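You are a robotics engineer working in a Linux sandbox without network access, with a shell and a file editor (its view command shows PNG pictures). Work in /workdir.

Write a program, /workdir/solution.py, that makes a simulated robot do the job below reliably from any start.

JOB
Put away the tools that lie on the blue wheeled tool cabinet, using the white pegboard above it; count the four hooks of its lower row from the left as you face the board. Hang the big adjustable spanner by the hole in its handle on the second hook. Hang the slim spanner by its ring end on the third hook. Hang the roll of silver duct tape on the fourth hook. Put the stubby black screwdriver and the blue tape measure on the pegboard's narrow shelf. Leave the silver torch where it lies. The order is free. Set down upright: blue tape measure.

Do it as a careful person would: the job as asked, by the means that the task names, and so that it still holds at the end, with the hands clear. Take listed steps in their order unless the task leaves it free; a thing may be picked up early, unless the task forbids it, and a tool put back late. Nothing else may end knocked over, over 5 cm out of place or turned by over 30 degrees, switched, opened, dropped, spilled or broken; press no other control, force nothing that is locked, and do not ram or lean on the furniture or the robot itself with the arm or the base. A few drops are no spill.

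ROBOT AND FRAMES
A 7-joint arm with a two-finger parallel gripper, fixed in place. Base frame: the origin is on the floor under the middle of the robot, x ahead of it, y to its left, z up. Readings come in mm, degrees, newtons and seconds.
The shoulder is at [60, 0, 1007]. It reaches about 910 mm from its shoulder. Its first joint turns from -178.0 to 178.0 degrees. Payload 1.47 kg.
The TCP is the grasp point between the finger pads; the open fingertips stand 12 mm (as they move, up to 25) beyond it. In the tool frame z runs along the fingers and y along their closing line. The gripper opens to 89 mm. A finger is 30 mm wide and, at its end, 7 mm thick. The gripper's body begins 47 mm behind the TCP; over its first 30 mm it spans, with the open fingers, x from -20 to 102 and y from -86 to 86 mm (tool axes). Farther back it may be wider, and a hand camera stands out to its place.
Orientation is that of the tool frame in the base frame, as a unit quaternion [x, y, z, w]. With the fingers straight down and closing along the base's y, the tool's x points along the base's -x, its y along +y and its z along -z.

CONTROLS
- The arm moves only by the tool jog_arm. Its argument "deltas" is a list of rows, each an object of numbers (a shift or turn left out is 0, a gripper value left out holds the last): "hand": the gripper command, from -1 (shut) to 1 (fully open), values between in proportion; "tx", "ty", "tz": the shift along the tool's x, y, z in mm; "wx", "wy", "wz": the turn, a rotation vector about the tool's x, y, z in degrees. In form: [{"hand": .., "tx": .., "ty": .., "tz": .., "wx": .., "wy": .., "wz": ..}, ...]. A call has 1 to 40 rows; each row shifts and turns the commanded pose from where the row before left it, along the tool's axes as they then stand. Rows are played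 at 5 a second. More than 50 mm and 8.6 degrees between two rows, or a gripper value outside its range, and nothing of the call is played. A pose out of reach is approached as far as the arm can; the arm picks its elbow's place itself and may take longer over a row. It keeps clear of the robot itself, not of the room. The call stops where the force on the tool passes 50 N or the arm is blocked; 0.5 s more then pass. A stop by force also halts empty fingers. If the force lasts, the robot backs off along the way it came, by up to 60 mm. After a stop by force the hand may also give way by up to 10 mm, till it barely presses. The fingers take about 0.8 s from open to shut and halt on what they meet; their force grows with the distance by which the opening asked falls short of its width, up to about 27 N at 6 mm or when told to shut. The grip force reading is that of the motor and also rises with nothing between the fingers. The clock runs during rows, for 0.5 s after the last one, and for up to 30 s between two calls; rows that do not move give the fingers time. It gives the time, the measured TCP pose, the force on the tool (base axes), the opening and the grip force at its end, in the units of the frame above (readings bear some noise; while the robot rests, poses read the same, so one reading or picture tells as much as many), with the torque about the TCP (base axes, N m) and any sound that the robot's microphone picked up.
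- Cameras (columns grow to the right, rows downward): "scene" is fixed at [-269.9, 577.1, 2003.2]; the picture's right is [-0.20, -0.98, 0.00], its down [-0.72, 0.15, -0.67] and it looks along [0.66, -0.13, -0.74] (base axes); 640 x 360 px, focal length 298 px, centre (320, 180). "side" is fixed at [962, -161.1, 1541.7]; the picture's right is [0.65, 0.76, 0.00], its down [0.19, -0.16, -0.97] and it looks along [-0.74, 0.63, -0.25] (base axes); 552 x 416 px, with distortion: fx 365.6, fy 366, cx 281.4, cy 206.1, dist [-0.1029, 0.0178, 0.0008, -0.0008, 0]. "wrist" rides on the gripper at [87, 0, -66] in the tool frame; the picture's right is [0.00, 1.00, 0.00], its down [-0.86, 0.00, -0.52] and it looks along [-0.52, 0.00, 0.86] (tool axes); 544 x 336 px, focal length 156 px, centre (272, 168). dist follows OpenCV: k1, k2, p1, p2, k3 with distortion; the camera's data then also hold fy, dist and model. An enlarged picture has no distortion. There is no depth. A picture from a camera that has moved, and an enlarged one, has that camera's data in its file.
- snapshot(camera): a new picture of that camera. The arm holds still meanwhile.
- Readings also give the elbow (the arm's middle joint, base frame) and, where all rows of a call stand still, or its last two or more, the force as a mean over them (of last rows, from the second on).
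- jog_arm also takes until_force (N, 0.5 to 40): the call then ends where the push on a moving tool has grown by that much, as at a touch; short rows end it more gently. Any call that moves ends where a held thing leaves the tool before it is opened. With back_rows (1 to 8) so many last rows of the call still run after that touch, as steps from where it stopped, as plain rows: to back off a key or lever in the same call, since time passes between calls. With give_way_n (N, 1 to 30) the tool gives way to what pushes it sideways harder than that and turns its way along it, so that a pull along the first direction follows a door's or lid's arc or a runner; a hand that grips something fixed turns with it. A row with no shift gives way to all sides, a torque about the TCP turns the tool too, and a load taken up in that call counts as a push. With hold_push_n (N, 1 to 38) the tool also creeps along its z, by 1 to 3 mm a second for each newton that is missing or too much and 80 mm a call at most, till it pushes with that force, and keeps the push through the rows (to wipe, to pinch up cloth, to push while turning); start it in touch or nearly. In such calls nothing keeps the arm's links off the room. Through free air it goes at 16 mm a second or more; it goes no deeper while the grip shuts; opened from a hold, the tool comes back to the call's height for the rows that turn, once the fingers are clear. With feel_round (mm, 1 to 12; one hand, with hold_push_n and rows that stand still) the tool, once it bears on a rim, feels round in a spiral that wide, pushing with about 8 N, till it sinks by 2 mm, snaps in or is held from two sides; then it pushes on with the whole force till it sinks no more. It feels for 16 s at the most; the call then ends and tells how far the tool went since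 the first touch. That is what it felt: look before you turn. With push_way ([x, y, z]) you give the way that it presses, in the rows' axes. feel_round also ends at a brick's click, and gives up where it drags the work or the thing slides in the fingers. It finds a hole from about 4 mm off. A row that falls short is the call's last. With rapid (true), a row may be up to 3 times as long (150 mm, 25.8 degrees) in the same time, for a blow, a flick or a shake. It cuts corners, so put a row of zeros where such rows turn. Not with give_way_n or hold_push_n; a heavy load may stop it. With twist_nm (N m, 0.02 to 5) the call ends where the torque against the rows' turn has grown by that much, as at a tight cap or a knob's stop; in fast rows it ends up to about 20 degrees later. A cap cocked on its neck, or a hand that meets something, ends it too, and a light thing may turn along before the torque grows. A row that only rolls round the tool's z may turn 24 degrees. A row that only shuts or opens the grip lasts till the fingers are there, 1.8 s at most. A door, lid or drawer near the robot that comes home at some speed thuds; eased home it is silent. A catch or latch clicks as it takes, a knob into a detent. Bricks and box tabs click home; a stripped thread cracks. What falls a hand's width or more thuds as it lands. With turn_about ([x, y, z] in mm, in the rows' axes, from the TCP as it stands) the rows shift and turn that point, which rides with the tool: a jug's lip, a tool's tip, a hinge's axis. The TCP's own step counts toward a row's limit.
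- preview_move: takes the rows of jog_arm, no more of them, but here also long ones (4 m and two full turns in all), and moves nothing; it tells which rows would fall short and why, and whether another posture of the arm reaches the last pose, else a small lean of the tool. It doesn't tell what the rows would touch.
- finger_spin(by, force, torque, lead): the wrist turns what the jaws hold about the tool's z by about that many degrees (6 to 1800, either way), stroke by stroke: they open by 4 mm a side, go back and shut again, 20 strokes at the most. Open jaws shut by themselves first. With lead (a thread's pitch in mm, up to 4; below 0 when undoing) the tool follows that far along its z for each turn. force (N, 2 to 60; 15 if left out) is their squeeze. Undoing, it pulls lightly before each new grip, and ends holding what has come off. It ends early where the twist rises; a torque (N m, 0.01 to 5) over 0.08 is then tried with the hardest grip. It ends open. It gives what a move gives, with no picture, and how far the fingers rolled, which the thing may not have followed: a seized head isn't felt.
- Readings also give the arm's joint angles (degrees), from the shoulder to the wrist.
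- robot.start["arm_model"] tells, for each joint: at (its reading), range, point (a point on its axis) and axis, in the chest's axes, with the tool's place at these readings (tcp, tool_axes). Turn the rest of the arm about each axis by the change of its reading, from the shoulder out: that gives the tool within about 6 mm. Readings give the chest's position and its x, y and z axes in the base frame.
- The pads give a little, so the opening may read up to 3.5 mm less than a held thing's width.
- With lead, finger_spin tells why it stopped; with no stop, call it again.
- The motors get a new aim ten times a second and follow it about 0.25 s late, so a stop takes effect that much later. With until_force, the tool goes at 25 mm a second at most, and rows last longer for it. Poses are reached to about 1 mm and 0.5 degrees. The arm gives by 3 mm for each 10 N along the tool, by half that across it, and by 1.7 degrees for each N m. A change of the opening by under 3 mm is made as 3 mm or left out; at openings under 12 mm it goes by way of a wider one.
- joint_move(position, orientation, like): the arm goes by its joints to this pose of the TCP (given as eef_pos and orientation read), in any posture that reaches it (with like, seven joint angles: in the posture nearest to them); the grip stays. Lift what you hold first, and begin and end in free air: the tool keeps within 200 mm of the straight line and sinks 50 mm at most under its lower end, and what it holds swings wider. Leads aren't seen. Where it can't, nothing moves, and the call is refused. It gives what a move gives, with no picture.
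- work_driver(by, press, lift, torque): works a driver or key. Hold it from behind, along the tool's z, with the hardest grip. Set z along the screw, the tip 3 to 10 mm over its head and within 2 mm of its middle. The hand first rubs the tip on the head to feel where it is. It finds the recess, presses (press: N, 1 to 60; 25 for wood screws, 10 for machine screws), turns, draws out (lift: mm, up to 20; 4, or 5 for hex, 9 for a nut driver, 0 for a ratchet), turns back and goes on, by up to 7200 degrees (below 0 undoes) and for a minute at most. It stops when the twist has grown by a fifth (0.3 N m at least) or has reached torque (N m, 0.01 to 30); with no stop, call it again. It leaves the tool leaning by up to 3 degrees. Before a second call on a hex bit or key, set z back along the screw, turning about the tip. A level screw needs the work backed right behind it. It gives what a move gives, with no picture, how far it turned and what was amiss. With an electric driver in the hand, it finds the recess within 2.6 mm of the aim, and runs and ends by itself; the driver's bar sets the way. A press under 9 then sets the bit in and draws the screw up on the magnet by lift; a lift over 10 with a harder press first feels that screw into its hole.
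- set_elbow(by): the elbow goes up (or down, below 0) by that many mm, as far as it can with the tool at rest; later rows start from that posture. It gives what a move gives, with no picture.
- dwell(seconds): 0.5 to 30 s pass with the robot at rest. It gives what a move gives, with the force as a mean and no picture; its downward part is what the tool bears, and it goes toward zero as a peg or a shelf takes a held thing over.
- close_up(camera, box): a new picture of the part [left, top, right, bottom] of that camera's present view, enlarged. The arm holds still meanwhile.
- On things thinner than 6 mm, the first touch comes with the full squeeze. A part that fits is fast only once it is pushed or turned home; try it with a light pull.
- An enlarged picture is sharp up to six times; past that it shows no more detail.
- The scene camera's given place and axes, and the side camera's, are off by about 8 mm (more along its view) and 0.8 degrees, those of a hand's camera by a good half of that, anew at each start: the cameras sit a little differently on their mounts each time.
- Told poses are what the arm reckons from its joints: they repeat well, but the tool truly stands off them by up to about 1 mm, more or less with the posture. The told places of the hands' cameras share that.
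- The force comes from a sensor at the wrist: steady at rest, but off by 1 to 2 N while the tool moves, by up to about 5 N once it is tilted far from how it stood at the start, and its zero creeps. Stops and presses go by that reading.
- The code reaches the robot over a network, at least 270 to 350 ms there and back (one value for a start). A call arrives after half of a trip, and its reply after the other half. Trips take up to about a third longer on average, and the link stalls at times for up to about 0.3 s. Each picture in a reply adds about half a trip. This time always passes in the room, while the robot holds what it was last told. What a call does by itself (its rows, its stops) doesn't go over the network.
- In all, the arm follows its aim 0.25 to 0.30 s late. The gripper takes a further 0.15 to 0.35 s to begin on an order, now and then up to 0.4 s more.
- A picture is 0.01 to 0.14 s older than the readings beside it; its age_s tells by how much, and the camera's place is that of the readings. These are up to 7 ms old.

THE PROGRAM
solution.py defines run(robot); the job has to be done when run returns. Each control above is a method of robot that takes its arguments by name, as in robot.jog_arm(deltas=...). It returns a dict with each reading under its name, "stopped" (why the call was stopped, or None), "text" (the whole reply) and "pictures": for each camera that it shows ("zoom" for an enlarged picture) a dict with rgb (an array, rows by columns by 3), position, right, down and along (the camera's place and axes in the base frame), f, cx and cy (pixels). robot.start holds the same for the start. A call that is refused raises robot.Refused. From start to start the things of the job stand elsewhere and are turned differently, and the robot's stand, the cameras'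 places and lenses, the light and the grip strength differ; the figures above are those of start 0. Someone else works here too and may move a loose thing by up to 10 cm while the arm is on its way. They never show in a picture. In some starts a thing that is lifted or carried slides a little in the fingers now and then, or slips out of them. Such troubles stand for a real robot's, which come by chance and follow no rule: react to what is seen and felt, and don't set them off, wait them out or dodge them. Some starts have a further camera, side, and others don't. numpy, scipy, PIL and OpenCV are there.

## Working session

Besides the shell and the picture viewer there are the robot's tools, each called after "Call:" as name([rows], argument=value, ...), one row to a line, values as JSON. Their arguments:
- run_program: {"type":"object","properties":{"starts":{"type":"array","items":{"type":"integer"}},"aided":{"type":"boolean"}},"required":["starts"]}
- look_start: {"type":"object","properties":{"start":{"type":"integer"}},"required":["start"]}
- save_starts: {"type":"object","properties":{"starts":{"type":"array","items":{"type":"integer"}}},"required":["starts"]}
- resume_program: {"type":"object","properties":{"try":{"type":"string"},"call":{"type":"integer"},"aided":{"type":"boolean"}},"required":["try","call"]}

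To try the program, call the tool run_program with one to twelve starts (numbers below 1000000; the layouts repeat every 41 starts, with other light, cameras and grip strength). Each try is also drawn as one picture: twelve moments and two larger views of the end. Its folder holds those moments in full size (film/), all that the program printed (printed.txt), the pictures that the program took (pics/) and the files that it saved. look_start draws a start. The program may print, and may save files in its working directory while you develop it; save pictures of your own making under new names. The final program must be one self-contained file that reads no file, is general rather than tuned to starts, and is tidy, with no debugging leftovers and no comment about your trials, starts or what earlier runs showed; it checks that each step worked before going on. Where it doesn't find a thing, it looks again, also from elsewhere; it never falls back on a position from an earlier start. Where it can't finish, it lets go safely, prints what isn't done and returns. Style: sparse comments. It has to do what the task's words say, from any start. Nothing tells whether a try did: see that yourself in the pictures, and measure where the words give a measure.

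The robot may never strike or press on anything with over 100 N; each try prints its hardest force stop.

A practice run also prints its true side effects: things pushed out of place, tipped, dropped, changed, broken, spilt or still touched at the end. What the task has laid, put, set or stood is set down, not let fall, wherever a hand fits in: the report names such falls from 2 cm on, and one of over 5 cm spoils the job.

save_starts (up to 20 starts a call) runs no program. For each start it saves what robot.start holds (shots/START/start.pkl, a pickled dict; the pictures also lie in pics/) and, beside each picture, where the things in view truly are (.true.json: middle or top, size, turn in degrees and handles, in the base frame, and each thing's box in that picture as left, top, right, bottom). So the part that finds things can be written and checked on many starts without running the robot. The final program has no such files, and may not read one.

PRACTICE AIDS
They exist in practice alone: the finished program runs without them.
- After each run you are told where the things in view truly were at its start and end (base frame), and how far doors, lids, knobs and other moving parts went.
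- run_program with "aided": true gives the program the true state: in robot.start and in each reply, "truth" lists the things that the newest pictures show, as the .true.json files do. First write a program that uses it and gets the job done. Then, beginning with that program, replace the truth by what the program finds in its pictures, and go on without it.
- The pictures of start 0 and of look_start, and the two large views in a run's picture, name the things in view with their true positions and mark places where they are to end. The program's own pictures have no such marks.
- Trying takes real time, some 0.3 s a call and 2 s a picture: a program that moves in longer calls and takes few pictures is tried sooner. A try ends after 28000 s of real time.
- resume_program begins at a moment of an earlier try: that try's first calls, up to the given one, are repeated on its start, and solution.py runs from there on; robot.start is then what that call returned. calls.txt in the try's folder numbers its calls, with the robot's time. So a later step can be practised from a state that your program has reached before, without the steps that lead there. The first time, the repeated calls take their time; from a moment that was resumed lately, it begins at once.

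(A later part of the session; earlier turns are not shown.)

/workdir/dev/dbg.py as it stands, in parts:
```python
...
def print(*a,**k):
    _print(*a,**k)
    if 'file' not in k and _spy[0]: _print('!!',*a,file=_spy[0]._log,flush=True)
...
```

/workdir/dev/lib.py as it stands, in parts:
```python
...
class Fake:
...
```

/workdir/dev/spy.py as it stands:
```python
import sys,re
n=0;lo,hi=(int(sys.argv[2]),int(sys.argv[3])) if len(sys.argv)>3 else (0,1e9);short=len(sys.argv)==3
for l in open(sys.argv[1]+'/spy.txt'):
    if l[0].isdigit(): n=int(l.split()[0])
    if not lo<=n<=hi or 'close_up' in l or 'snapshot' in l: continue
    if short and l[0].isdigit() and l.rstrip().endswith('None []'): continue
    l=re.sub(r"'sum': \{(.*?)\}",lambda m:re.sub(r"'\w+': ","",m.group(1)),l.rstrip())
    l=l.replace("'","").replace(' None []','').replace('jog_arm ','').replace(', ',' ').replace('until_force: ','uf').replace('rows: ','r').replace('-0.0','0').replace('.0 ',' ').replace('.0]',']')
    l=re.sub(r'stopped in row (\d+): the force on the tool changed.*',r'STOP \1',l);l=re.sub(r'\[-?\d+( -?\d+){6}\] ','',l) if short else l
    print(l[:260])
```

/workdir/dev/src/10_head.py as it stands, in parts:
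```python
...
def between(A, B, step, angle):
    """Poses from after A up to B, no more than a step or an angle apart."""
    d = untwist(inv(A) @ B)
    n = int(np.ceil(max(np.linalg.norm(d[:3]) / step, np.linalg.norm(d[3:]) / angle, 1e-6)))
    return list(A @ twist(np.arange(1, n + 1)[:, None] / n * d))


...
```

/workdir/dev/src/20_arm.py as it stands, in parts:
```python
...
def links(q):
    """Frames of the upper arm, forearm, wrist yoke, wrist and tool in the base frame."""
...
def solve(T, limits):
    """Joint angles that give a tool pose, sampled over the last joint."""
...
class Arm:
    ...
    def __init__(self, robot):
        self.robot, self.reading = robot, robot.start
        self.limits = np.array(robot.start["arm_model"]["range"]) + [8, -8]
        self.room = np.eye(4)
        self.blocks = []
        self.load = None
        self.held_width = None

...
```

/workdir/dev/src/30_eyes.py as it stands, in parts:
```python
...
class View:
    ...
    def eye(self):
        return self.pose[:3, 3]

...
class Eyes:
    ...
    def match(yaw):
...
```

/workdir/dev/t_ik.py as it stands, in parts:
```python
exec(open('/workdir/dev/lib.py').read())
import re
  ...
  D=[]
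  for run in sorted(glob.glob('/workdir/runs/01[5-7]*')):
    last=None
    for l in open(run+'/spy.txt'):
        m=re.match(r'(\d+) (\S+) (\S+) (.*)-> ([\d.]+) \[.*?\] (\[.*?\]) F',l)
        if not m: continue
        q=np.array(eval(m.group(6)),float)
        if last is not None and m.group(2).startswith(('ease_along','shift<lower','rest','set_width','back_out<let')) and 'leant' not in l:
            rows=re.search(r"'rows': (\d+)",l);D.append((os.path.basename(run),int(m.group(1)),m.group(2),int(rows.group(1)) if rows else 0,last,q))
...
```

```bash
cd /workdir/dev; for s in 6 11 13; do python3 spy.py ../runs/017_start$s 0 999 | grep -v '^# fit' | grep -B4 -A4 "no clear" | cut -c1-200; echo; done
```

```text
63 travel<pick {r5 24 -36.7 125.5 20 9.7 -8.1} -> 198.3 [-126.6 -155.5 1068] [-38 72 85 62 -5 71 -78] F [-0.2 0.1 -0.1] w 60.4
66 pick<put_away {uf6 r9 -47.2 -0.4 80 0.8 -0.3 -0.6} -> 204.6 [-185.6 -158.9 995.9] [-36 77 82 69 -6 61 -82] F [0.3 -0.3 0.4] w 60.4
68 set_width<pick {r1 -1.0} -> 207.7 [-185.5 -158.9 996.3] [-36 77 82 69 -6 61 -82] F [0.1 -0.2 0.2] w 32.0
69 pick<put_away {r10 55.9 0 -85.5 0 0 0.0} -> 210.7 [-124.1 -156.4 1078.5] [-37 71 84 59 -3 74 -79] F [-0.7 -0.4 -2.7] w 32.0
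!! tape measure: no clear way for the arm
!! tape measure: no clear way for the arm
70 travel<present {r12 -33.4 -37.6 -240.8 -14.6 -11.2 14.6} -> 219.4 [100.3 -208.3 1159.5] [-64 57 87 64 -4 83 -65] F [-0.4 -0.2 -1.9] w 32.0
71 travel<present {r12 211.6 -72.5 -16.4 -42.8 2.5 33.4} -> 223.5 [-44.4 -141 1333.7] [-44 23 68 68 -17 46 -1] F [0 -0.3 -3.6] w 32.0
72 travel<present {r8 8.8 -144.9 65.1 -0.4 14.3 -3.5} -> 225.9 [-203.2 -124.2 1319.2] [-18 23 49 75 -39 22 23] F [0 -0.2 -2.5] w 32.0
74 carry_in<set_down {uf5 r7 0.5 24.8 69.4 -0.1 -0.2 0.2} -> 230.8 [-202.3 -54.7 1295.3] [-6 40 45 53 -45 28 19] F [-0.3 0.1 -3] w 32.0

85 travel<pick {r1 -1.8 4.9 5.9 -1.5 -0.7 2.0} -> 248.3 [-241.6 -273 1079.2] [-58 13 48 87 -10 84 98] F [0.2 -0.2 0] w 47.7
88 pick<put_away {uf6 r8 -0.8 -1 75.2 -0.1 0.2 0.0} -> 254.2 [-242.5 -272.4 1003.6] [-58 13 46 99 -10 72 98] F [0.1 -0.1 0] w 47.7
90 set_width<pick {r1 -1.0} -> 256.9 [-242.6 -272.7 1003.7] [-58 13 46 99 -10 72 98] F [0.2 -0.2 0.3] w 20.5
91 pick<put_away {r8 0 0 -82 0 0 0} -> 260.2 [-243.7 -273 1085.6] [-55 13 45 85 -10 86 98] F [0.1 -0.3 -2.4] w 20.5
!! duct tape: no clear way for the arm
92 travel<present {r12 132.1 -24.2 -230.2 33 0.8 -31.6} -> 266.8 [-107.9 -213.1 1306.4] [-78 -3 36 75 22 79 37] F [0.4 -0.5 -2.5] w 20.5
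93 travel<present {r12 120.7 71.4 -113.3 10.4 17.9 -1.9} -> 270.1 [52.7 -198.7 1389.2] [-83 -6 18 75 38 71 16] F [0.6 -0.6 -2.1] w 20.5
94 travel<present {r12 117.6 94.2 -64.6 3.3 12.8 13.4} -> 273.4 [214.7 -216.4 1397.7] [-89 -4 7 77 48 66 14] F [0.1 -0.3 -1.9] w 20.5
95 travel<present {r12 123.1 62.3 -2.6 15 14.3 17.1} -> 276.8 [358.7 -204.9 1394] [-90 3 -1 80 73 51 6] F [0.5 -0.6 -1.3] w 20.5

79 travel<pick {r3 6.8 25.4 26.6 -1.1 1.5 -16.1} -> 212.5 [-199 -254.7 1078.3] [71 35 38 62 -34 74 -138] F [0.4 0.1 -0.1] w 48.3
81 pick<put_away {uf6 r8 4.9 -0.3 74.5 -0.1 0 0.2} -> 217.3 [-205 -234.7 1005.9] [70 39 37 68 -36 65 -136] F [0.1 0.4 -0.5] w 48.3
83 set_width<pick {r1 -1.0} -> 219.9 [-205.6 -235.1 1006.4] [70 39 36 68 -36 65 -136] F [0.1 0.4 0.1] w 22.4
84 pick<put_away {r9 -7.2 -0.1 -84.7 0 0 0} -> 222.7 [-197.8 -256 1088.7] [71 35 38 60 -34 76 -138] F [0.4 0.7 -2.6] w 22.4
!! duct tape: no clear way for the arm
85 travel<present {r12 -150.7 -92.2 -116.2 2.1 -34.9 55.6} -> 228.6 [-71.9 -215.5 1255.9] [67 6 26 84 -50 58 -78] F [-0.1 0.1 -3.8] w 22.1
86 travel<present {r12 -222.9 6.4 -66.2 -16.5 -11.5 60.8} -> 232.2 [125 -243 1376.2] [58 -24 10 109 -52 33 -24] F [-0.4 0.2 -4.5] w 22.1
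87 travel<present {r12 -210.7 53.8 112.5 -16.5 -12.1 -6.0} -> 235.7 [364 -172 1379.9] [32 -16 2 106 -89 8 0] F [-0.4 0 -5.1] w 21.8
89 carry_in<set_down {uf5 r7 26.1 0.2 73.7 -0.2 -0.2 0.0} -> 240.6 [364.3 -94 1380.3] [32 -2 4 91 -90 11 0] F [-0.8 -0.4 -5] w 21.8
```

```bash
cd /workdir/dev; python3 spy.py ../runs/017_start23 40 90 | grep -v "survey\|reach\|search" | cut -c1-210; echo; python3 spy.py ../runs/017_start11 45 82 | grep -v "survey\|reach\|search" | cut -c1-210
```

```text
40 back_out<let_go {uf20 r14 0 0 -70 0 0 0} -> 100.6 [60.9 -110.5 1294.4] [48 15 -9 70 54 59 -49] F [-0.2 1.6 0] w 46.8
# fit 22 screwdriver is_in_place<put_away view 16 score 0.75 sight 1.00 [1.9 2.2 -2.4 0 4.1 -3.5]
# move tape measure 275  grip z [0 -0.94 -0.34] w 71 88.9 goal [205 -47 1262] 2s
42 set_width<pick {r1 1.0} -> 104.7 [60.9 -110.3 1294.5] [47 15 -9 70 54 59 -48] F [-0.3 1.5 0.2] w 88.4
43 travel<pick {r12 -214.7 100 30.2 -3.2 6 -16.8} -> 108.5 [127.6 -111.4 1066.9] [43 15 -8 104 91 48 -112] F [0 1.7 0.5] w 88.4
# fit 23 tape measure on_mat<sight<confirm view 17 score 0.68 sight 0.73 [-0.5 -0.1 0 0 0 -1.1]
# fit 24 adjustable spanner on_mat<sight<confirm_neighbours view 18 score 0.62 sight 0.19 [-0.4 0.6 0 0 0 1.7]
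46 pick<put_away {uf6 r12 -34.8 -2.3 120.6 -1.1 0.1 0.6} -> 116.2 [60.6 -34.5 992.7] [47 33 -3 89 99 39 -116] F [-0.3 1.7 0.3] w 88.4
# fit 25 tape measure refit<pick<put_away view 19 score 0.61 sight 0.43 [0.2 1.1 0 0 0 -0.1]
# fit 26 tape measure refit<pick<put_away view 19 score 0.65 sight 0.43 [0.7 1.7 0 0 0 -0.2]
48 set_width<pick {r1 -1.0} -> 119.4 [61.1 -34.6 992.8] [47 33 -3 89 100 38 -116] F [-0.3 1.6 0.5] w 72.0
49 pick<put_away {r15 37.4 -44 -136.6 0 0 0.0} -> 122.1 [81.4 -97.3 1049] [45 17 -4 104 97 40 -114] F [-0.9 1.8 0.6] w 51.1 stopped in row 10: the held thing left the tool; the commanded pose is now the measure
!! tape measure: it slipped out of the fingers
50 set_width<recover {r1 1.0} -> 125 [81.4 -96.9 1049.2] [45 17 -4 104 97 40 -114] F [-0.3 1.8 0.5] w 88.4
51 back_out<recover {uf20 r15 0 0 -70 0 0 0} -> 128.9 [123.6 -148.7 1072.8] [41 7 -6 113 92 45 -113] F [-0.4 1.8 0.4] w 88.4
# move tape measure 213  grip z [0 -0.94 -0.34] w 71 88.9 goal [205 -47 1262] 2s
60 set_width<pick {r1 1.0} -> 149.5 [-56.6 -344.3 1265.4] [32 -22 24 101 24 67 -29] F [-0.1 0.8 0.2] w 88.4
61 travel<pick {r10 -117.5 299.2 76.5 1.4 34.9 -6.7} -> 153.2 [123 -136.3 1068] [32 9 5 111 92 42 -113] F [0 1.4 0.5] w 88.4
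# fit 35 tape measure on_mat<sight<confirm view 26 score 0.75 sight 0.72 [0 -0.3 0 0 0 2.2]
63 pick<put_away {uf6 r11 -41.4 4.5 105.7 2 0.2 -1.0} -> 160.3 [72.6 -67.8 993.1] [36 27 8 97 98 37 -121] F [-0.2 1.6 0.5] w 88.4
# fit 36 tape measure refit<pick<put_away view 27 score 0.65 sight 0.44 [0.3 0.8 0 0 0 -0.1]
# fit 37 tape measure refit<pick<put_away view 27 score 0.68 sight 0.43 [0.6 0.9 0 0 0 -0.6]
65 set_width<pick {r1 -1.0} -> 163.6 [72.7 -67.8 993.2] [36 27 8 97 98 37 -121] F [0 1.7 1.9] w 72.0
66 pick<put_away {r13 45.1 -26.9 -115.8 0 0 0} -> 165.8 [87 -100.6 1038.4] [34 18 8 104 95 39 -117] F [-0.4 1.6 0.4] w 39.2 stopped in row 7: the held thing left the tool; the commanded pose is now the measured
!! tape measure: it slipped out of the fingers
67 set_width<recover {r1 1.0} -> 167.9 [87.1 -100.7 1038.4] [34 18 8 104 95 39 -117] F [-0.2 1.7 0.3] w 88.7
68 back_out<recover {uf20 r14 0 0 -70 0 0 0.0} -> 171.6 [128.8 -151.3 1062.1] [30 8 6 114 92 45 -116] F [-0.1 1.8 1.1] w 88.7
# move tape measure 213  grip z [0 -0.94 -0.34] w 71 88.9 goal [205 -47 1262] 2s
77 set_width<pick {r1 1.0} -> 192.2 [-58.1 -344.3 1266.2] [23 -24 30 100 29 69 -32] F [-0.1 1.1 0.2] w 88.7
78 travel<pick {r11 -123.6 302.3 67.7 1.5 35.3 -6.6} -> 195.4 [119.5 -139.7 1066.9] [26 9 12 112 93 40 -114] F [-0.4 1.6 0.7] w 88.7
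# fit 46 tape measure on_mat<sight<confirm view 34 score 0.74 sight 0.71 [-0.4 -0.2 0 0 0 -0.4]
# fit 47 adjustable spanner on_mat<sight<confirm_neighbours view 35 score 0.74 sight 0.37 [-0.8 0.1 0 0 0 0.8]
# fit 48 slim spanner on_mat<sight<confirm_neighbours view 35 score 0.85 sight 0.69 [0.8 -0.5 0 0 0 0.2]
# fit 49 torch on_mat<sight<confirm_neighbours view 35 score 0.51 sight 0.24 [1.4 -0.3 0 0 0 -0.1]
81 pick<put_away {uf6 r11 -41.8 -0.2 101.4 -0.5 0 0.0} -> 202.7 [69.9 -74.5 992] [32 26 15 100 101 32 -124] F [-0.1 2.1 0.5] w 88.7
# fit 50 tape measure refit<pick<put_away view 36 score 0.68 sight 0.43 [0.3 1 0 0 0 0.3]
# fit 51 tape measure refit<pick<put_away view 36 score 0.68 sight 0.43 [0.6 1 0 0 0 0.9]
83 set_width<pick {r1 -1.0} -> 205.9 [70.4 -74.6 992.1] [32 26 15 100 101 32 -124] F [-0.1 1.9 0.6] w 72.0
84 pick<put_away {r13 46.3 -21.5 -112.1 0 0 0.0} -> 209.4 [106.9 -158.9 1073.8] [26 4 13 116 94 39 -114] F [-0.4 1.6 -2.3] w 72.0
85 travel<present {r12 159 124.4 -128.5 -28 -1.8 10.7} -> 213.4 [245.9 -150 1267.9] [22 -3 12 102 52 21 -57] F [-0.6 2.1 -1.5] w 72.0
86 travel<present {r3 53 -38.9 6 -6.2 2 3.1} -> 215.3 [207 -126.9 1314.5] [23 0 17 98 21 14 -22] F [-0.8 2 -1.4] w 72.0
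# fit 52 tape measure refit<check_hold<present view 37 score 0.63 sight 0.39 [0.6 0.3 -0.2 0.2 0.8 0]
# fit 53 tape measure refit<check_hold<present view 37 score 0.63 sight 0.40 [1.1 0.8 -1.4 3.2 0.9 0]
88 carry_in<set_down {uf5 r7 2.7 -2 73.1 0 -0.1 -0.1} -> 220.1 [204.2 -58 1292.1] [28 14 15 85 9 12 -13] F [-0.5 2.1 -2] w 72.0
89 carry_in<set_down {uf4 r6 -20.5 0.8 8.2 0 -0.1 -0.1} -> 222.2 [204.5 -57.5 1270.3] [27 14 16 88 10 8 -15] F [-0.5 1.9 -1.6] w 72.0
90 shift<lower {uf3 r26 -24.4 0 8.9 0 0 0.0} -> 225 [205.6 -57.6 1264.9] [26 14 16 90 11 7 -16] F [-0.7 2 1.1] w 72 STOP 10

45 travel<pick {r12 -25.2 -124.3 131.9 26.3 -5.4 -81.8} -> 135.8 [-207.1 -155.3 1096.6] [-84 28 74 87 -26 64 -156] F [-0.1 -0.1 -0.4] w 89.0
46 travel<pick {r2 -1.6 -23.5 22.2 4.8 0 -13.0} -> 137.4 [-190.3 -141.3 1074.4] [-82 30 72 88 -33 64 -166] F [0.1 -0.3 -0.1] w 89.0
# fit 26 tape measure on_mat<sight<confirm view 17 score 0.68 sight 0.70 [-0.1 -1.4 0 0 0 2.5]
# fit 27 duct tape on_mat<sight<confirm_neighbours view 18 score 0.56 sight 0.65 [0.1 0.2 0 0 0 2.3]
49 pick<put_away {uf6 r9 6.3 -2 86.1 -1.1 0 -2.6} -> 143.5 [-199 -119.6 990.1] [-77 37 65 92 -39 54 -165] F [0.2 -0.2 0] w 89.0
# fit 28 tape measure refit<pick<put_away view 19 score 0.58 sight 0.42 [0 -0.6 0 0 0 -0.1]
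# fit 29 tape measure refit<pick<put_away view 19 score 0.59 sight 0.42 [0.3 -2.1 0 0 0 -1.6]
51 set_width<pick {r1 -1.0} -> 146.9 [-198.8 -119.5 990.6] [-77 36 65 92 -39 54 -165] F [0.2 -0.3 0] w 73.0
52 pick<put_away {r9 -7.2 0.1 -84.7 0 0 0} -> 149.6 [-188.4 -139.4 1072.1] [-83 31 73 88 -33 64 -169] F [0.3 -0.1 -3.1] w 67.8
53 travel<present {r12 -0.5 -53.6 -93.6 14.8 -7.3 65.3} -> 154.2 [-131.7 -177.7 1157] [-82 8 62 88 -25 70 -109] F [-0.1 -0.5 -2.7] w 67.8
54 travel<present {r12 -50.3 -35.9 -106.1 -2.2 -13.9 68.7} -> 157.5 [-98.1 -247.2 1252.8] [-90 -16 58 89 -16 76 -51] F [0.8 0.2 -2.6] w 67.8
55 travel<present {r12 -22.6 18.3 72.7 19.3 -0.3 58.2} -> 160.8 [-51 -226.4 1194.5] [-99 -6 60 88 -4 80 -3] F [0.1 -0.4 -2.5] w 67.8
56 travel<present {r12 12 31 69.2 11 -14.3 58.0} -> 164.7 [-15.9 -208.7 1127.6] [-100 10 60 86 0 82 50] F [0.1 -0.3 -2.9] w 66.6
57 travel<present {r9 28.9 5.4 47.2 -1.6 -12.4 43.6} -> 167.6 [2 -198.9 1074.9] [-96 19 53 86 5 83 89] F [0.1 -0.4 -3] w 66.6
# fit 30 tape measure refit<check_hold<present view 20 score 0.12 sight 0.24 [-0.1 0 0 0.1 0.1 0.1]
# fit 31 tape measure refit<check_hold<present view 20 score 0.79 sight 0.61 [-0.4 -1.3 -33.3 3.5 0.7 0.5]
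59 travel<present {r2 -9.3 0.3 -32.1 -0.6 -3.7 0.8} -> 170 [4.4 -198.8 1108] [-95 21 52 78 7 90 90] F [0.2 -0.5 -3.1] w 66.6
# fit 32 tape measure refit<check_hold<present view 21 score 0.80 sight 0.61 [0.1 -0.4 0 -0.2 0.1 0.2]
# fit 33 tape measure refit<check_hold<present view 21 score 0.80 sight 0.61 [0.2 -0.5 -0.2 -0.4 0.4 0.2]
61 carry_in<set_down {uf5 r5 22.3 -0.5 50.1 0.2 0.1 -0.1} -> 174.3 [5.3 -199.7 1052.6] [-99 20 53 89 8 80 87] F [0.3 -0.1 -2.9] w 66.6
62 carry_in<set_down {uf4 r5 7.2 -0.8 18 -0.3 0 0.0} -> 176.3 [4.3 -198.9 1033.6] [-98 20 52 91 8 78 86] F [0.2 -0.4 -3] w 66.6
63 shift<lower {uf3 r26 10.4 -0.4 23.8 0 0 0} -> 179.8 [4.4 -199 1023.7] [-98 20 52 93 8 76 86] F [0.5 -0.4 -2.8] w 66.6 STOP 13
64 set_width<let_go {r1 0.8} -> 181.3 [4.4 -199 1023.8] [-98 20 52 93 8 76 86] F [0.5 -0.4 -1.1] w 80.0
65 back_out<let_go {uf20 r15 -4 0.2 -74.2 0 0 0} -> 185.3 [29 -197.5 1092.5] [-96 22 50 79 7 89 87] F [0.4 -0.5 -0.4] w 80.0
# move tape measure 145  grip z [0 0.77 -0.64] w 71 88.9 goal [-205 -47 1262] 7s
66 set_width<pick {r1 1.0} -> 191.8 [29.3 -197.4 1092.9] [-96 22 50 79 7 89 87] F [0.3 -0.2 -0.3] w 89.0
67 travel<pick {r11 -73.8 1.9 -0.2 0.3 73.3 6.5} -> 195.7 [-52.5 -200.4 1072.6] [-48 28 42 78 -59 110 123] F [0.1 0 0.6] w 89.0
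# fit 34 tape measure on_mat<sight<confirm view 22 score 0.50 sight 0.48 [0 2.3 0 0 0 0.3]
69 pick<put_away {uf6 r10 -29.5 -0.2 92.7 0 0.1 0.0} -> 201.5 [0.3 -198.7 990.1] [-57 27 41 93 -59 97 128] F [0.1 0.1 0.7] w 89.0
# fit 35 tape measure refit<pick<put_away view 23 score 0.46 sight 0.33 [0 0.2 0 0 0 0]
# fit 36 tape measure refit<pick<put_away view 23 score 0.44 sight 0.33 [-0.1 0 0 0 0 0.3]
71 set_width<pick {r1 -1.0} -> 204.6 [-0.1 -198.8 990.4] [-57 27 41 93 -59 97 128] F [0.1 0.1 0.8] w 72.0
72 pick<put_away {r10 30.7 0 -90.8 0 0 0} -> 207.5 [-50 -200.6 1071.5] [-49 28 42 78 -60 110 123] F [0.2 0.2 -2.4] w 72.0
73 travel<present {r12 218.5 1.2 -111.2 21.7 10.4 -12.1} -> 211.6 [-2.7 -205.5 1312] [-55 4 39 78 -65 94 87] F [0.4 0.5 -2.3] w 72.0
74 travel<present {r12 -6.1 -152.8 -24.3 40.9 -10.1 -36.7} -> 215.1 [-141.7 -139.1 1304.6] [-63 6 46 75 -38 65 40] F [0.4 -0.1 -2.3] w 72.0
75 travel<present {r4 20.1 -63.1 4.4 18.5 3 -10.5} -> 217 [-203.8 -119 1312.8] [-66 10 49 74 -24 52 21] F [0.6 -0.3 -2.4] w 72.0
# fit 37 tape measure refit<check_hold<present view 24 score 0.43 sight 0.29 [-0.1 -0.5 0.1 0.3 -0.1 -0.5]
# fit 38 tape measure refit<check_hold<present view 24 score 0.66 sight 0.26 [-0.1 3.7 -2.3 10.3 0.2 0.1]
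77 carry_in<set_down {uf5 r7 27.5 11.3 67.6 -0.1 0.2 -0.1} -> 221.9 [-205.2 -48.9 1289.4] [-53 26 44 58 -36 55 22] F [0.6 -0.3 -2.2] w 72.0
78 carry_in<set_down {uf4 r6 -16.2 0.5 13.8 -0.1 0.2 -0.1} -> 224.2 [-205 -48.7 1268.2] [-58 25 47 65 -37 50 25] F [0.8 -0.4 -2.3] w 72.0
79 shift<lower {uf3 r26 -19.9 -0.2 16.7 0 0 0} -> 227.7 [-205 -48.9 1259.5] [-59 24 47 68 -37 48 25] F [0.7 -0.6 -1.6] w 72 STOP 13
80 set_width<let_go {r1 0.9} -> 229.4 [-204.3 -48.9 1259.6] [-59 24 47 68 -37 48 25] F [0.7 -0.5 -0.5] w 84.5
81 back_out<let_go {uf20 r14 0 0 -70 0 0 0} -> 233.1 [-195.4 -101.8 1304.4] [-67 13 50 74 -26 50 22] F [0.8 -0.4 0.1] w 84.5
# fit 39 tape measure is_in_place<put_away view 25 score 0.73 sight 0.53 [0.6 0.7 -1.8 -0.2 0.3 0.5]
# move duct tape 99  grip z [0 0 -1] w 22 48 goal [368 -56 1388] 15s
```

```bash
cd /workdir; cat > solution.py <<'E'
def run(robot):
    def show(r): print(r["time"], r["eef_pos"], r["joint angles"], r["elbow"], r["contact_force"], r["stopped"], r["text"].split("\n")[-1][:150])
    show(robot.start)
    show(robot.set_elbow(by=120))
    show(robot.jog_arm(deltas=[{"tx": -1, "tz": 1.1, "wy": 0.2}] * 3, until_force=6))
    show(robot.jog_arm(deltas=[{"tx": -1, "tz": 1.1, "wy": 0.2}] * 3, until_force=6))
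    show(robot.set_elbow(by=120))
    show(robot.jog_arm(deltas=[{"tx": -1, "tz": 1.1, "wy": 0.2}] * 3, until_force=6))
    show(robot.set_elbow(by=120))
    show(robot.jog_arm(deltas=[{"tx": -1, "tz": 1.1, "wy": 0.2}] * 3, until_force=6))
E
sed -n 178,182p runs/017_start6/calls.txt
```

```text
178 502.8 s jog_arm
179 505.1 s jog_arm
180 507.5 s jog_arm
181 509.0 s jog_arm
182 510.8 s jog_arm
```

Call:
resume_program(try="017_start6", call=180)

```text
start 6: the program ran to its end; ended at 517 s after 7 calls; force stops 0; side effects: spanner is still touched; picture: runs/018_start6/film.png
truly, at the start (base frame, mm): stubby screwdriver middle [672.0, -81.0, 976.0], turned 78.0 degrees; pegboard shelf top [827.0, 50.0, 1228.0], turned -90.0 degrees; tape measure middle [716.0, 244.0, 993.0], turned 93.0 degrees; adjustable spanner middle [600.0, 23.0, 968.0], turned 180.0 degrees; bottom second pegboard hook top [826.0, 164.0, 1423.0], turned -90.0 degrees; spanner middle [551.0, 143.0, 964.0], turned 17.0 degrees; bottom third pegboard hook top [826.0, -64.0, 1423.0], turned -90.0 degrees; duct tape middle [515.0, 285.0, 984.0], turned 172.0 degrees; bottom right pegboard hook top [819.0, -318.0, 1423.0], turned -90.0 degrees; top tool cabinet drawer middle [569.0, 50.0, 872.0], slid to 0.0 (shut 0.0, open 375.0)
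truly, at the end (base frame, mm): stubby screwdriver middle [832.0, 54.0, 1244.0], turned 41.0 degrees; pegboard shelf top [827.0, 50.0, 1228.0], turned -90.0 degrees; tape measure middle [829.0, 255.0, 1261.0], turned 21.0 degrees; adjustable spanner middle [789.0, 165.0, 1330.0], turned 179.0 degrees; bottom second pegboard hook top [826.0, 164.0, 1423.0], turned -90.0 degrees; spanner middle [800.0, -76.0, 1351.0], turned -147.0 degrees; bottom third pegboard hook top [826.0, -64.0, 1423.0], turned -90.0 degrees; duct tape middle [822.0, -319.0, 1387.0], turned 89.0 degrees; bottom right pegboard hook top [819.0, -318.0, 1423.0], turned -90.0 degrees; wire brush middle [851.0, -140.0, 1497.0], turned 0.0 degrees; masking tape middle [852.0, 37.0, 1589.0], turned 79.0 degrees; torch middle [770.0, -177.0, 982.0], turned 0.0 degrees
truly, parts that move: top tool cabinet drawer slides from 0 (shut) to 375 (open) mm: 0 at the start, 0 to 0 on the way, 0 at the end; second tool cabinet drawer slides from 0 (shut) to 375 (open) mm: 0 at the start, 0 to 0 on the way, 0 at the end; third tool cabinet drawer slides from 0 (shut) to 375 (open) mm: 0 at the start, 0 to 0 on the way, 0 at the end; fourth tool cabinet drawer slides from 0 (shut) to 375 (open) mm: 0 at the start, 0 to 0 on the way, 0 at the end
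507.5 [775.6, -64.3, 1341.3] [-57.1, 83.6, 116.9, 83.5, -175.2, 25.9, 75.7] [256.0, -217.1, 1063.1] [0.4, 0.2, -1.1] None chest axes: [[1.0, 0.0, 0.0], [0.0, 1.0, 0.0], [0.0, 0.0, 1.0]]
508.7 [775.6, -64.3, 1341.1] [-57.2, 83.6, 116.8, 83.5, -175.2, 25.8, 75.8] [256.0, -217.1, 1063.1] [0.3, 0.1, -1.0] None chest axes: [[1.0, 0.0, 0.0], [0.0, 1.0, 0.0], [0.0, 0.0, 1.0]]
510.1 [779.9, -64.3, 1340.2] [-52.7, 90.2, 122.4, 82.3, -175.3, 25.5, 65.9] [273.0, -205.9, 1033.9] [0.7, 0.0, -0.9] None chest axes: [[1.0, 0.0, 0.0], [0.0, 1.0, 0.0], [0.0, 0.0, 1.0]]
511.6 [777.2, -69.1, 1347.4] [-51.1, 92.3, 125.2, 82.2, -175.9, 26.1, 62.0] [278.2, -202.0, 1025.0] [-1.1, 0.0, 0.0] stopped in row 3: the arm was blocked (forearm on something outside); the commanded pose is now the measured one stopped in row 3: the arm was blocked (forearm on something outside); the commanded pose is now the measured one
512.7 [777.7, -67.1, 1346.8] [-51.1, 92.2, 125.1, 81.9, -175.3, 25.4, 61.8] [277.9, -202.1, 1025.9] [0.2, -0.4, -1.2] None stops so far: 1
514.0 [776.3, -71.1, 1350.3] [-51.0, 92.3, 125.6, 81.9, -175.2, 25.6, 60.8] [277.9, -202.1, 1025.9] [-1.0, 0.0, 0.3] stopped in row 2: the force on the tool changed by as much as was asked; the commanded pose now lies on the row's line, as far along as the tool got stopped in row 2: the force on the tool changed by as much as was asked; the commanded pose now lies on the row's line, as far along as the tool got
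515.1 [776.8, -69.4, 1349.5] [-51.0, 92.3, 125.5, 81.9, -175.3, 25.6, 60.9] [277.9, -200.9, 1026.0] [0.4, 0.3, -0.7] None stops so far: 1
516.4 [774.2, -74.9, 1353.8] [-51.0, 92.6, 126.3, 82.0, -175.6, 25.9, 59.8] [278.0, -201.7, 1025.0] [-0.7, -0.7, -2.5] stopped in row 2: the arm was blocked (forearm on something outside); the commanded pose is now the measured one stopped in row 2: the arm was blocked (forearm on something outside); the commanded pose is now the measured one
```

```bash
cd /workdir/dev; cat > t_ik2.py <<'E'
exec(open('/workdir/dev/lib.py').read())
import re
LIM=np.array(Fake(0).start['arm_model']['range'],float);print(LIM.T)
def error(A,T):
    R=T[...,:3,:3]@np.swapaxes(A[...,:3,:3],-1,-2)
    return np.concatenate([(T-A)[...,:3,3]/300,np.stack([R[...,2,1]-R[...,1,2],R[...,0,2]-R[...,2,0],R[...,1,0]-R[...,0,1]],-1)/2],-1)
def step(q,T,W,lim,damp):
    A=links(q[...,None,:]+np.vstack([np.zeros(7),np.eye(7)*0.1]))[4]
    J=np.swapaxes(error(A[...,:1,:,:],A[...,1:,:,:]),-1,-2)/0.1;e=error(A[...,0,:,:],T)[...,None]
    free=np.ones_like(q)*W
    for _ in range(2):
        K=J*free[...,None,:]
        d=(np.swapaxes(K,-1,-2)@np.linalg.solve(K@np.swapaxes(J,-1,-2)+damp*np.eye(6),e))[...,0]
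        free=free*((np.abs(np.clip(q+d,*lim.T)-q)>1e-3)|(np.abs(d)<1e-3))
    return np.clip(q+d,*lim.T)
seqs=[]
for run in sorted(glob.glob('/workdir/runs/01[5-7]*')):
    cur=[]
    for l in open(run+'/spy.txt'):
        m=re.match(r'(\d+) (\S+) (\S+) (.*)-> ([\d.]+) \[.*?\] (\[.*?\]) F',l)
        if not m: continue
        if m.group(2).startswith(('ease_along','rest<ease','thread','shift<thread','shift<lower','set_width<let','back_out<let')) and 'leant' not in l and (cur or 'thread' in l): cur.append(np.array(eval(m.group(6)),float))
        else:
            if len(cur)>8: seqs.append((os.path.basename(run),m.group(1),np.array(cur)))
            cur=[]
def sim(Q,W,damp):
    q=Q[0];out=[q];P=links(Q)[4]
    for a,b in zip(P,P[1:]):
        for T in between(a,b,6,2): q=step(q,T,W,LIM+[3,-3],damp)
        out.append(q)
    return np.array(out)
for W in (np.ones(7),np.array([.5,.5,.5,.5,1,1,1]),np.array([1,1,1,1,.5,.5,.5])):
    E=[np.abs(sim(Q,W,1e-8)-Q).max() for _,_,Q in seqs];print(W,np.round(E).astype(int).tolist(),np.median(E))
for r,n,Q in seqs:
    S=sim(Q,np.ones(7),1e-8)
    if np.abs(S-Q).max()>25: print(r,n,'\n',np.c_[Q,np.full(len(Q),999),S].round().astype(int)[3::2])
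E
python3 t_ik2.py
```

```text
[[-175. -116. -175.   -3. -175.  -95. -175.]
 [ 175.  118.  175.  181.  175.  178.  175.]]
[1. 1. 1. 1. 1. 1. 1.] [5, 31, 63, 8, 16, 6, 3, 3, 2, 3, 2, 1, 1, 4, 2, 103, 3, 114, 21, 1, 28, 1, 108] 4.191676556604627
[0.5 0.5 0.5 0.5 1.  1.  1. ] [35, 30, 29, 204, 12, 173, 118, 4, 2, 4, 21, 12, 4, 6, 6, 217, 9, 22, 21, 6, 28, 3, 107] 21.00175087801849
[1.  1.  1.  1.  0.5 0.5 0.5] [120, 66, 84, 31, 151, 6, 17, 5, 2, 1, 11, 32, 8, 119, 5, 182, 7, 165, 20, 4, 28, 6, 109] 20.227164709644946
015_start2 179 
 [[  36   -3    5   72    4   59   -3  999   37   -3    4   72    4   59   -3]
 [  36   -2    5   71    4   59   -4  999   37   -2    4   71    4   59   -4]
 [  37  -12    5   98    8   26   -7  999   38  -12    4   98    8   26   -7]
 [  50  -11   -4  111   22   -4  -22  999   49  -11   -4  111   21   -4  -21]
 [ 105   -5  -61  115   -3  -30   -2  999  111   -7  -65  115    0  -30   -6]
 [ 101   12  -70  111  -14  -44   26  999  105   16  -78  111  -16  -45   33]
 [  96   17  -68  109  -13  -47   29  999   99   21  -75  109  -15  -48   35]
 [  95   19  -66  108  -13  -48   30  999   98   23  -73  108  -14  -49   36]
 [ 116   -6  -71  127   -2  -52   -4  999  134   12 -102  126  -11  -54   22]]
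016_start1 185 
 [[  98   23  -34   64  -39   29   52  999   99   23  -35   64  -38   29   52]
 [  98   23  -34   65  -39   29   52  999   99   23  -35   65  -38   29   52]
 [ 100   23  -39   68  -46   24   61  999  101   23  -40   68  -45   24   61]
 [ 107   30  -55   69  -65   12   88  999  108   30  -56   69  -64   11   87]
 [ 110   47  -78   62  -87    5  132  999  111   49  -81   62  -84    3  132]
 [ 110   51  -82   60  -92    6  144  999  110   53  -86   60  -88    4  144]
 [ 105   17  -34   87 -128   38  136  999  130   54  -97   78 -113    4  169]]
017_start23 194 
 [[  33    0   15   77   -5   42    5  999   33    0   15   77   -5   42    5]
 [  33    0   15   76   -5   42    5  999   33    0   15   76   -5   42    5]
 [  32   -4   15   89   -5   25    6  999   33   -4   14   89   -5   25    6]
 [  18   -2   24  101  -37   -6   38  999   22   -2   21  103  -29   -6   30]
 [   6    3   42   86 -164    9  161  999  -14    5   63   86 -162   10  157]
 [   6    6   44   96 -175   34  170  999  -26   30   90   97 -172   37  139]
 [   7    9   44   95 -175   38  167  999  -16  100  118  111 -172   46   64]
 [  49    8   -1   94 -175   39  175  999   48    8    1   94 -172   39  172]
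 [  49    8   -1   94 -175   40  175  999   48    8    1   94 -172   40  172]]
017_start6 182 
 [[ -65   31   94   64  -50   53   16  999  -65   30   93   64  -49   52   16]
 [ -64   31   93   63  -49   54   15  999  -64   31   93   63  -48   54   15]
 [ -76   31   97   77  -53   37   21  999  -76   31   97   77  -53   37   21]
 [ -77   24   80   88  -69    3   46  999  -78   24   81   88  -69    3   46]
 [ -71   36   86   80 -150   10  112  999   17  -17  -18  122 -166   32  154]
 [ -57   84  117   84 -175   26   76  999  -14   12   13   85 -172   30  172]]
017_start7 154 
 [[ 134    8 -136   74    6   59    0  999  137    8 -138   74    5   59    0]
 [ 134    8 -136   74    6   60    0  999  137    8 -138   74    5   60    0]
 [ 135   16 -140   89   15   44   -6  999  138   15 -142   89   13   44   -5]
 [ 141   20 -143  108   28   12  -16  999  144   19 -146  108   24   11  -13]
 [ 172   10 -163  115   30  -17  -26  999  168   10 -160  115   28  -17  -23]
 [ 170   -1 -163  116   10  -42   -9  999  172   -1 -165  116   10  -42   -9]
 [ 170   -4 -162  114   10  -44  -10  999  172   -4 -164  114   10  -44  -10]
 [ 162   -7 -153  112   10  -46  -12  999  172   -7 -164  112    9  -46  -10]
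 [ 150   -9 -139  112   11  -47  -16  999  172   -7 -164  112    9  -46  -10]]
017_start8 173 
 [[  39    2   10   76   -4   43    5  999   39    2   10   76   -4   43    5]
 [  39    2   10   75   -4   43    5  999   39    2   10   75   -4   43    5]
 [  38   -2    9   88   -5   26    6  999   38   -2    9   88   -5   26    6]
 [  34   -1   10  100  -26   -2   26  999   34   -1   10  100  -24   -2   24]
 [  25    6   22   82 -160    5  157  999   25    6   22   82 -161    5  158]
 [  24    7   26   87 -171   18  168  999   24    7   26   87 -171   18  168]
 [  24    9   26   87 -172   21  168  999   24    9   26   87 -172   21  168]
 [  24    9   26   87 -172   23  168  999   24    9   26   87 -172   23  168]
 [  42   -5    6  106 -174   28  175  999  -59   15  114  107 -169   30  155]]
```

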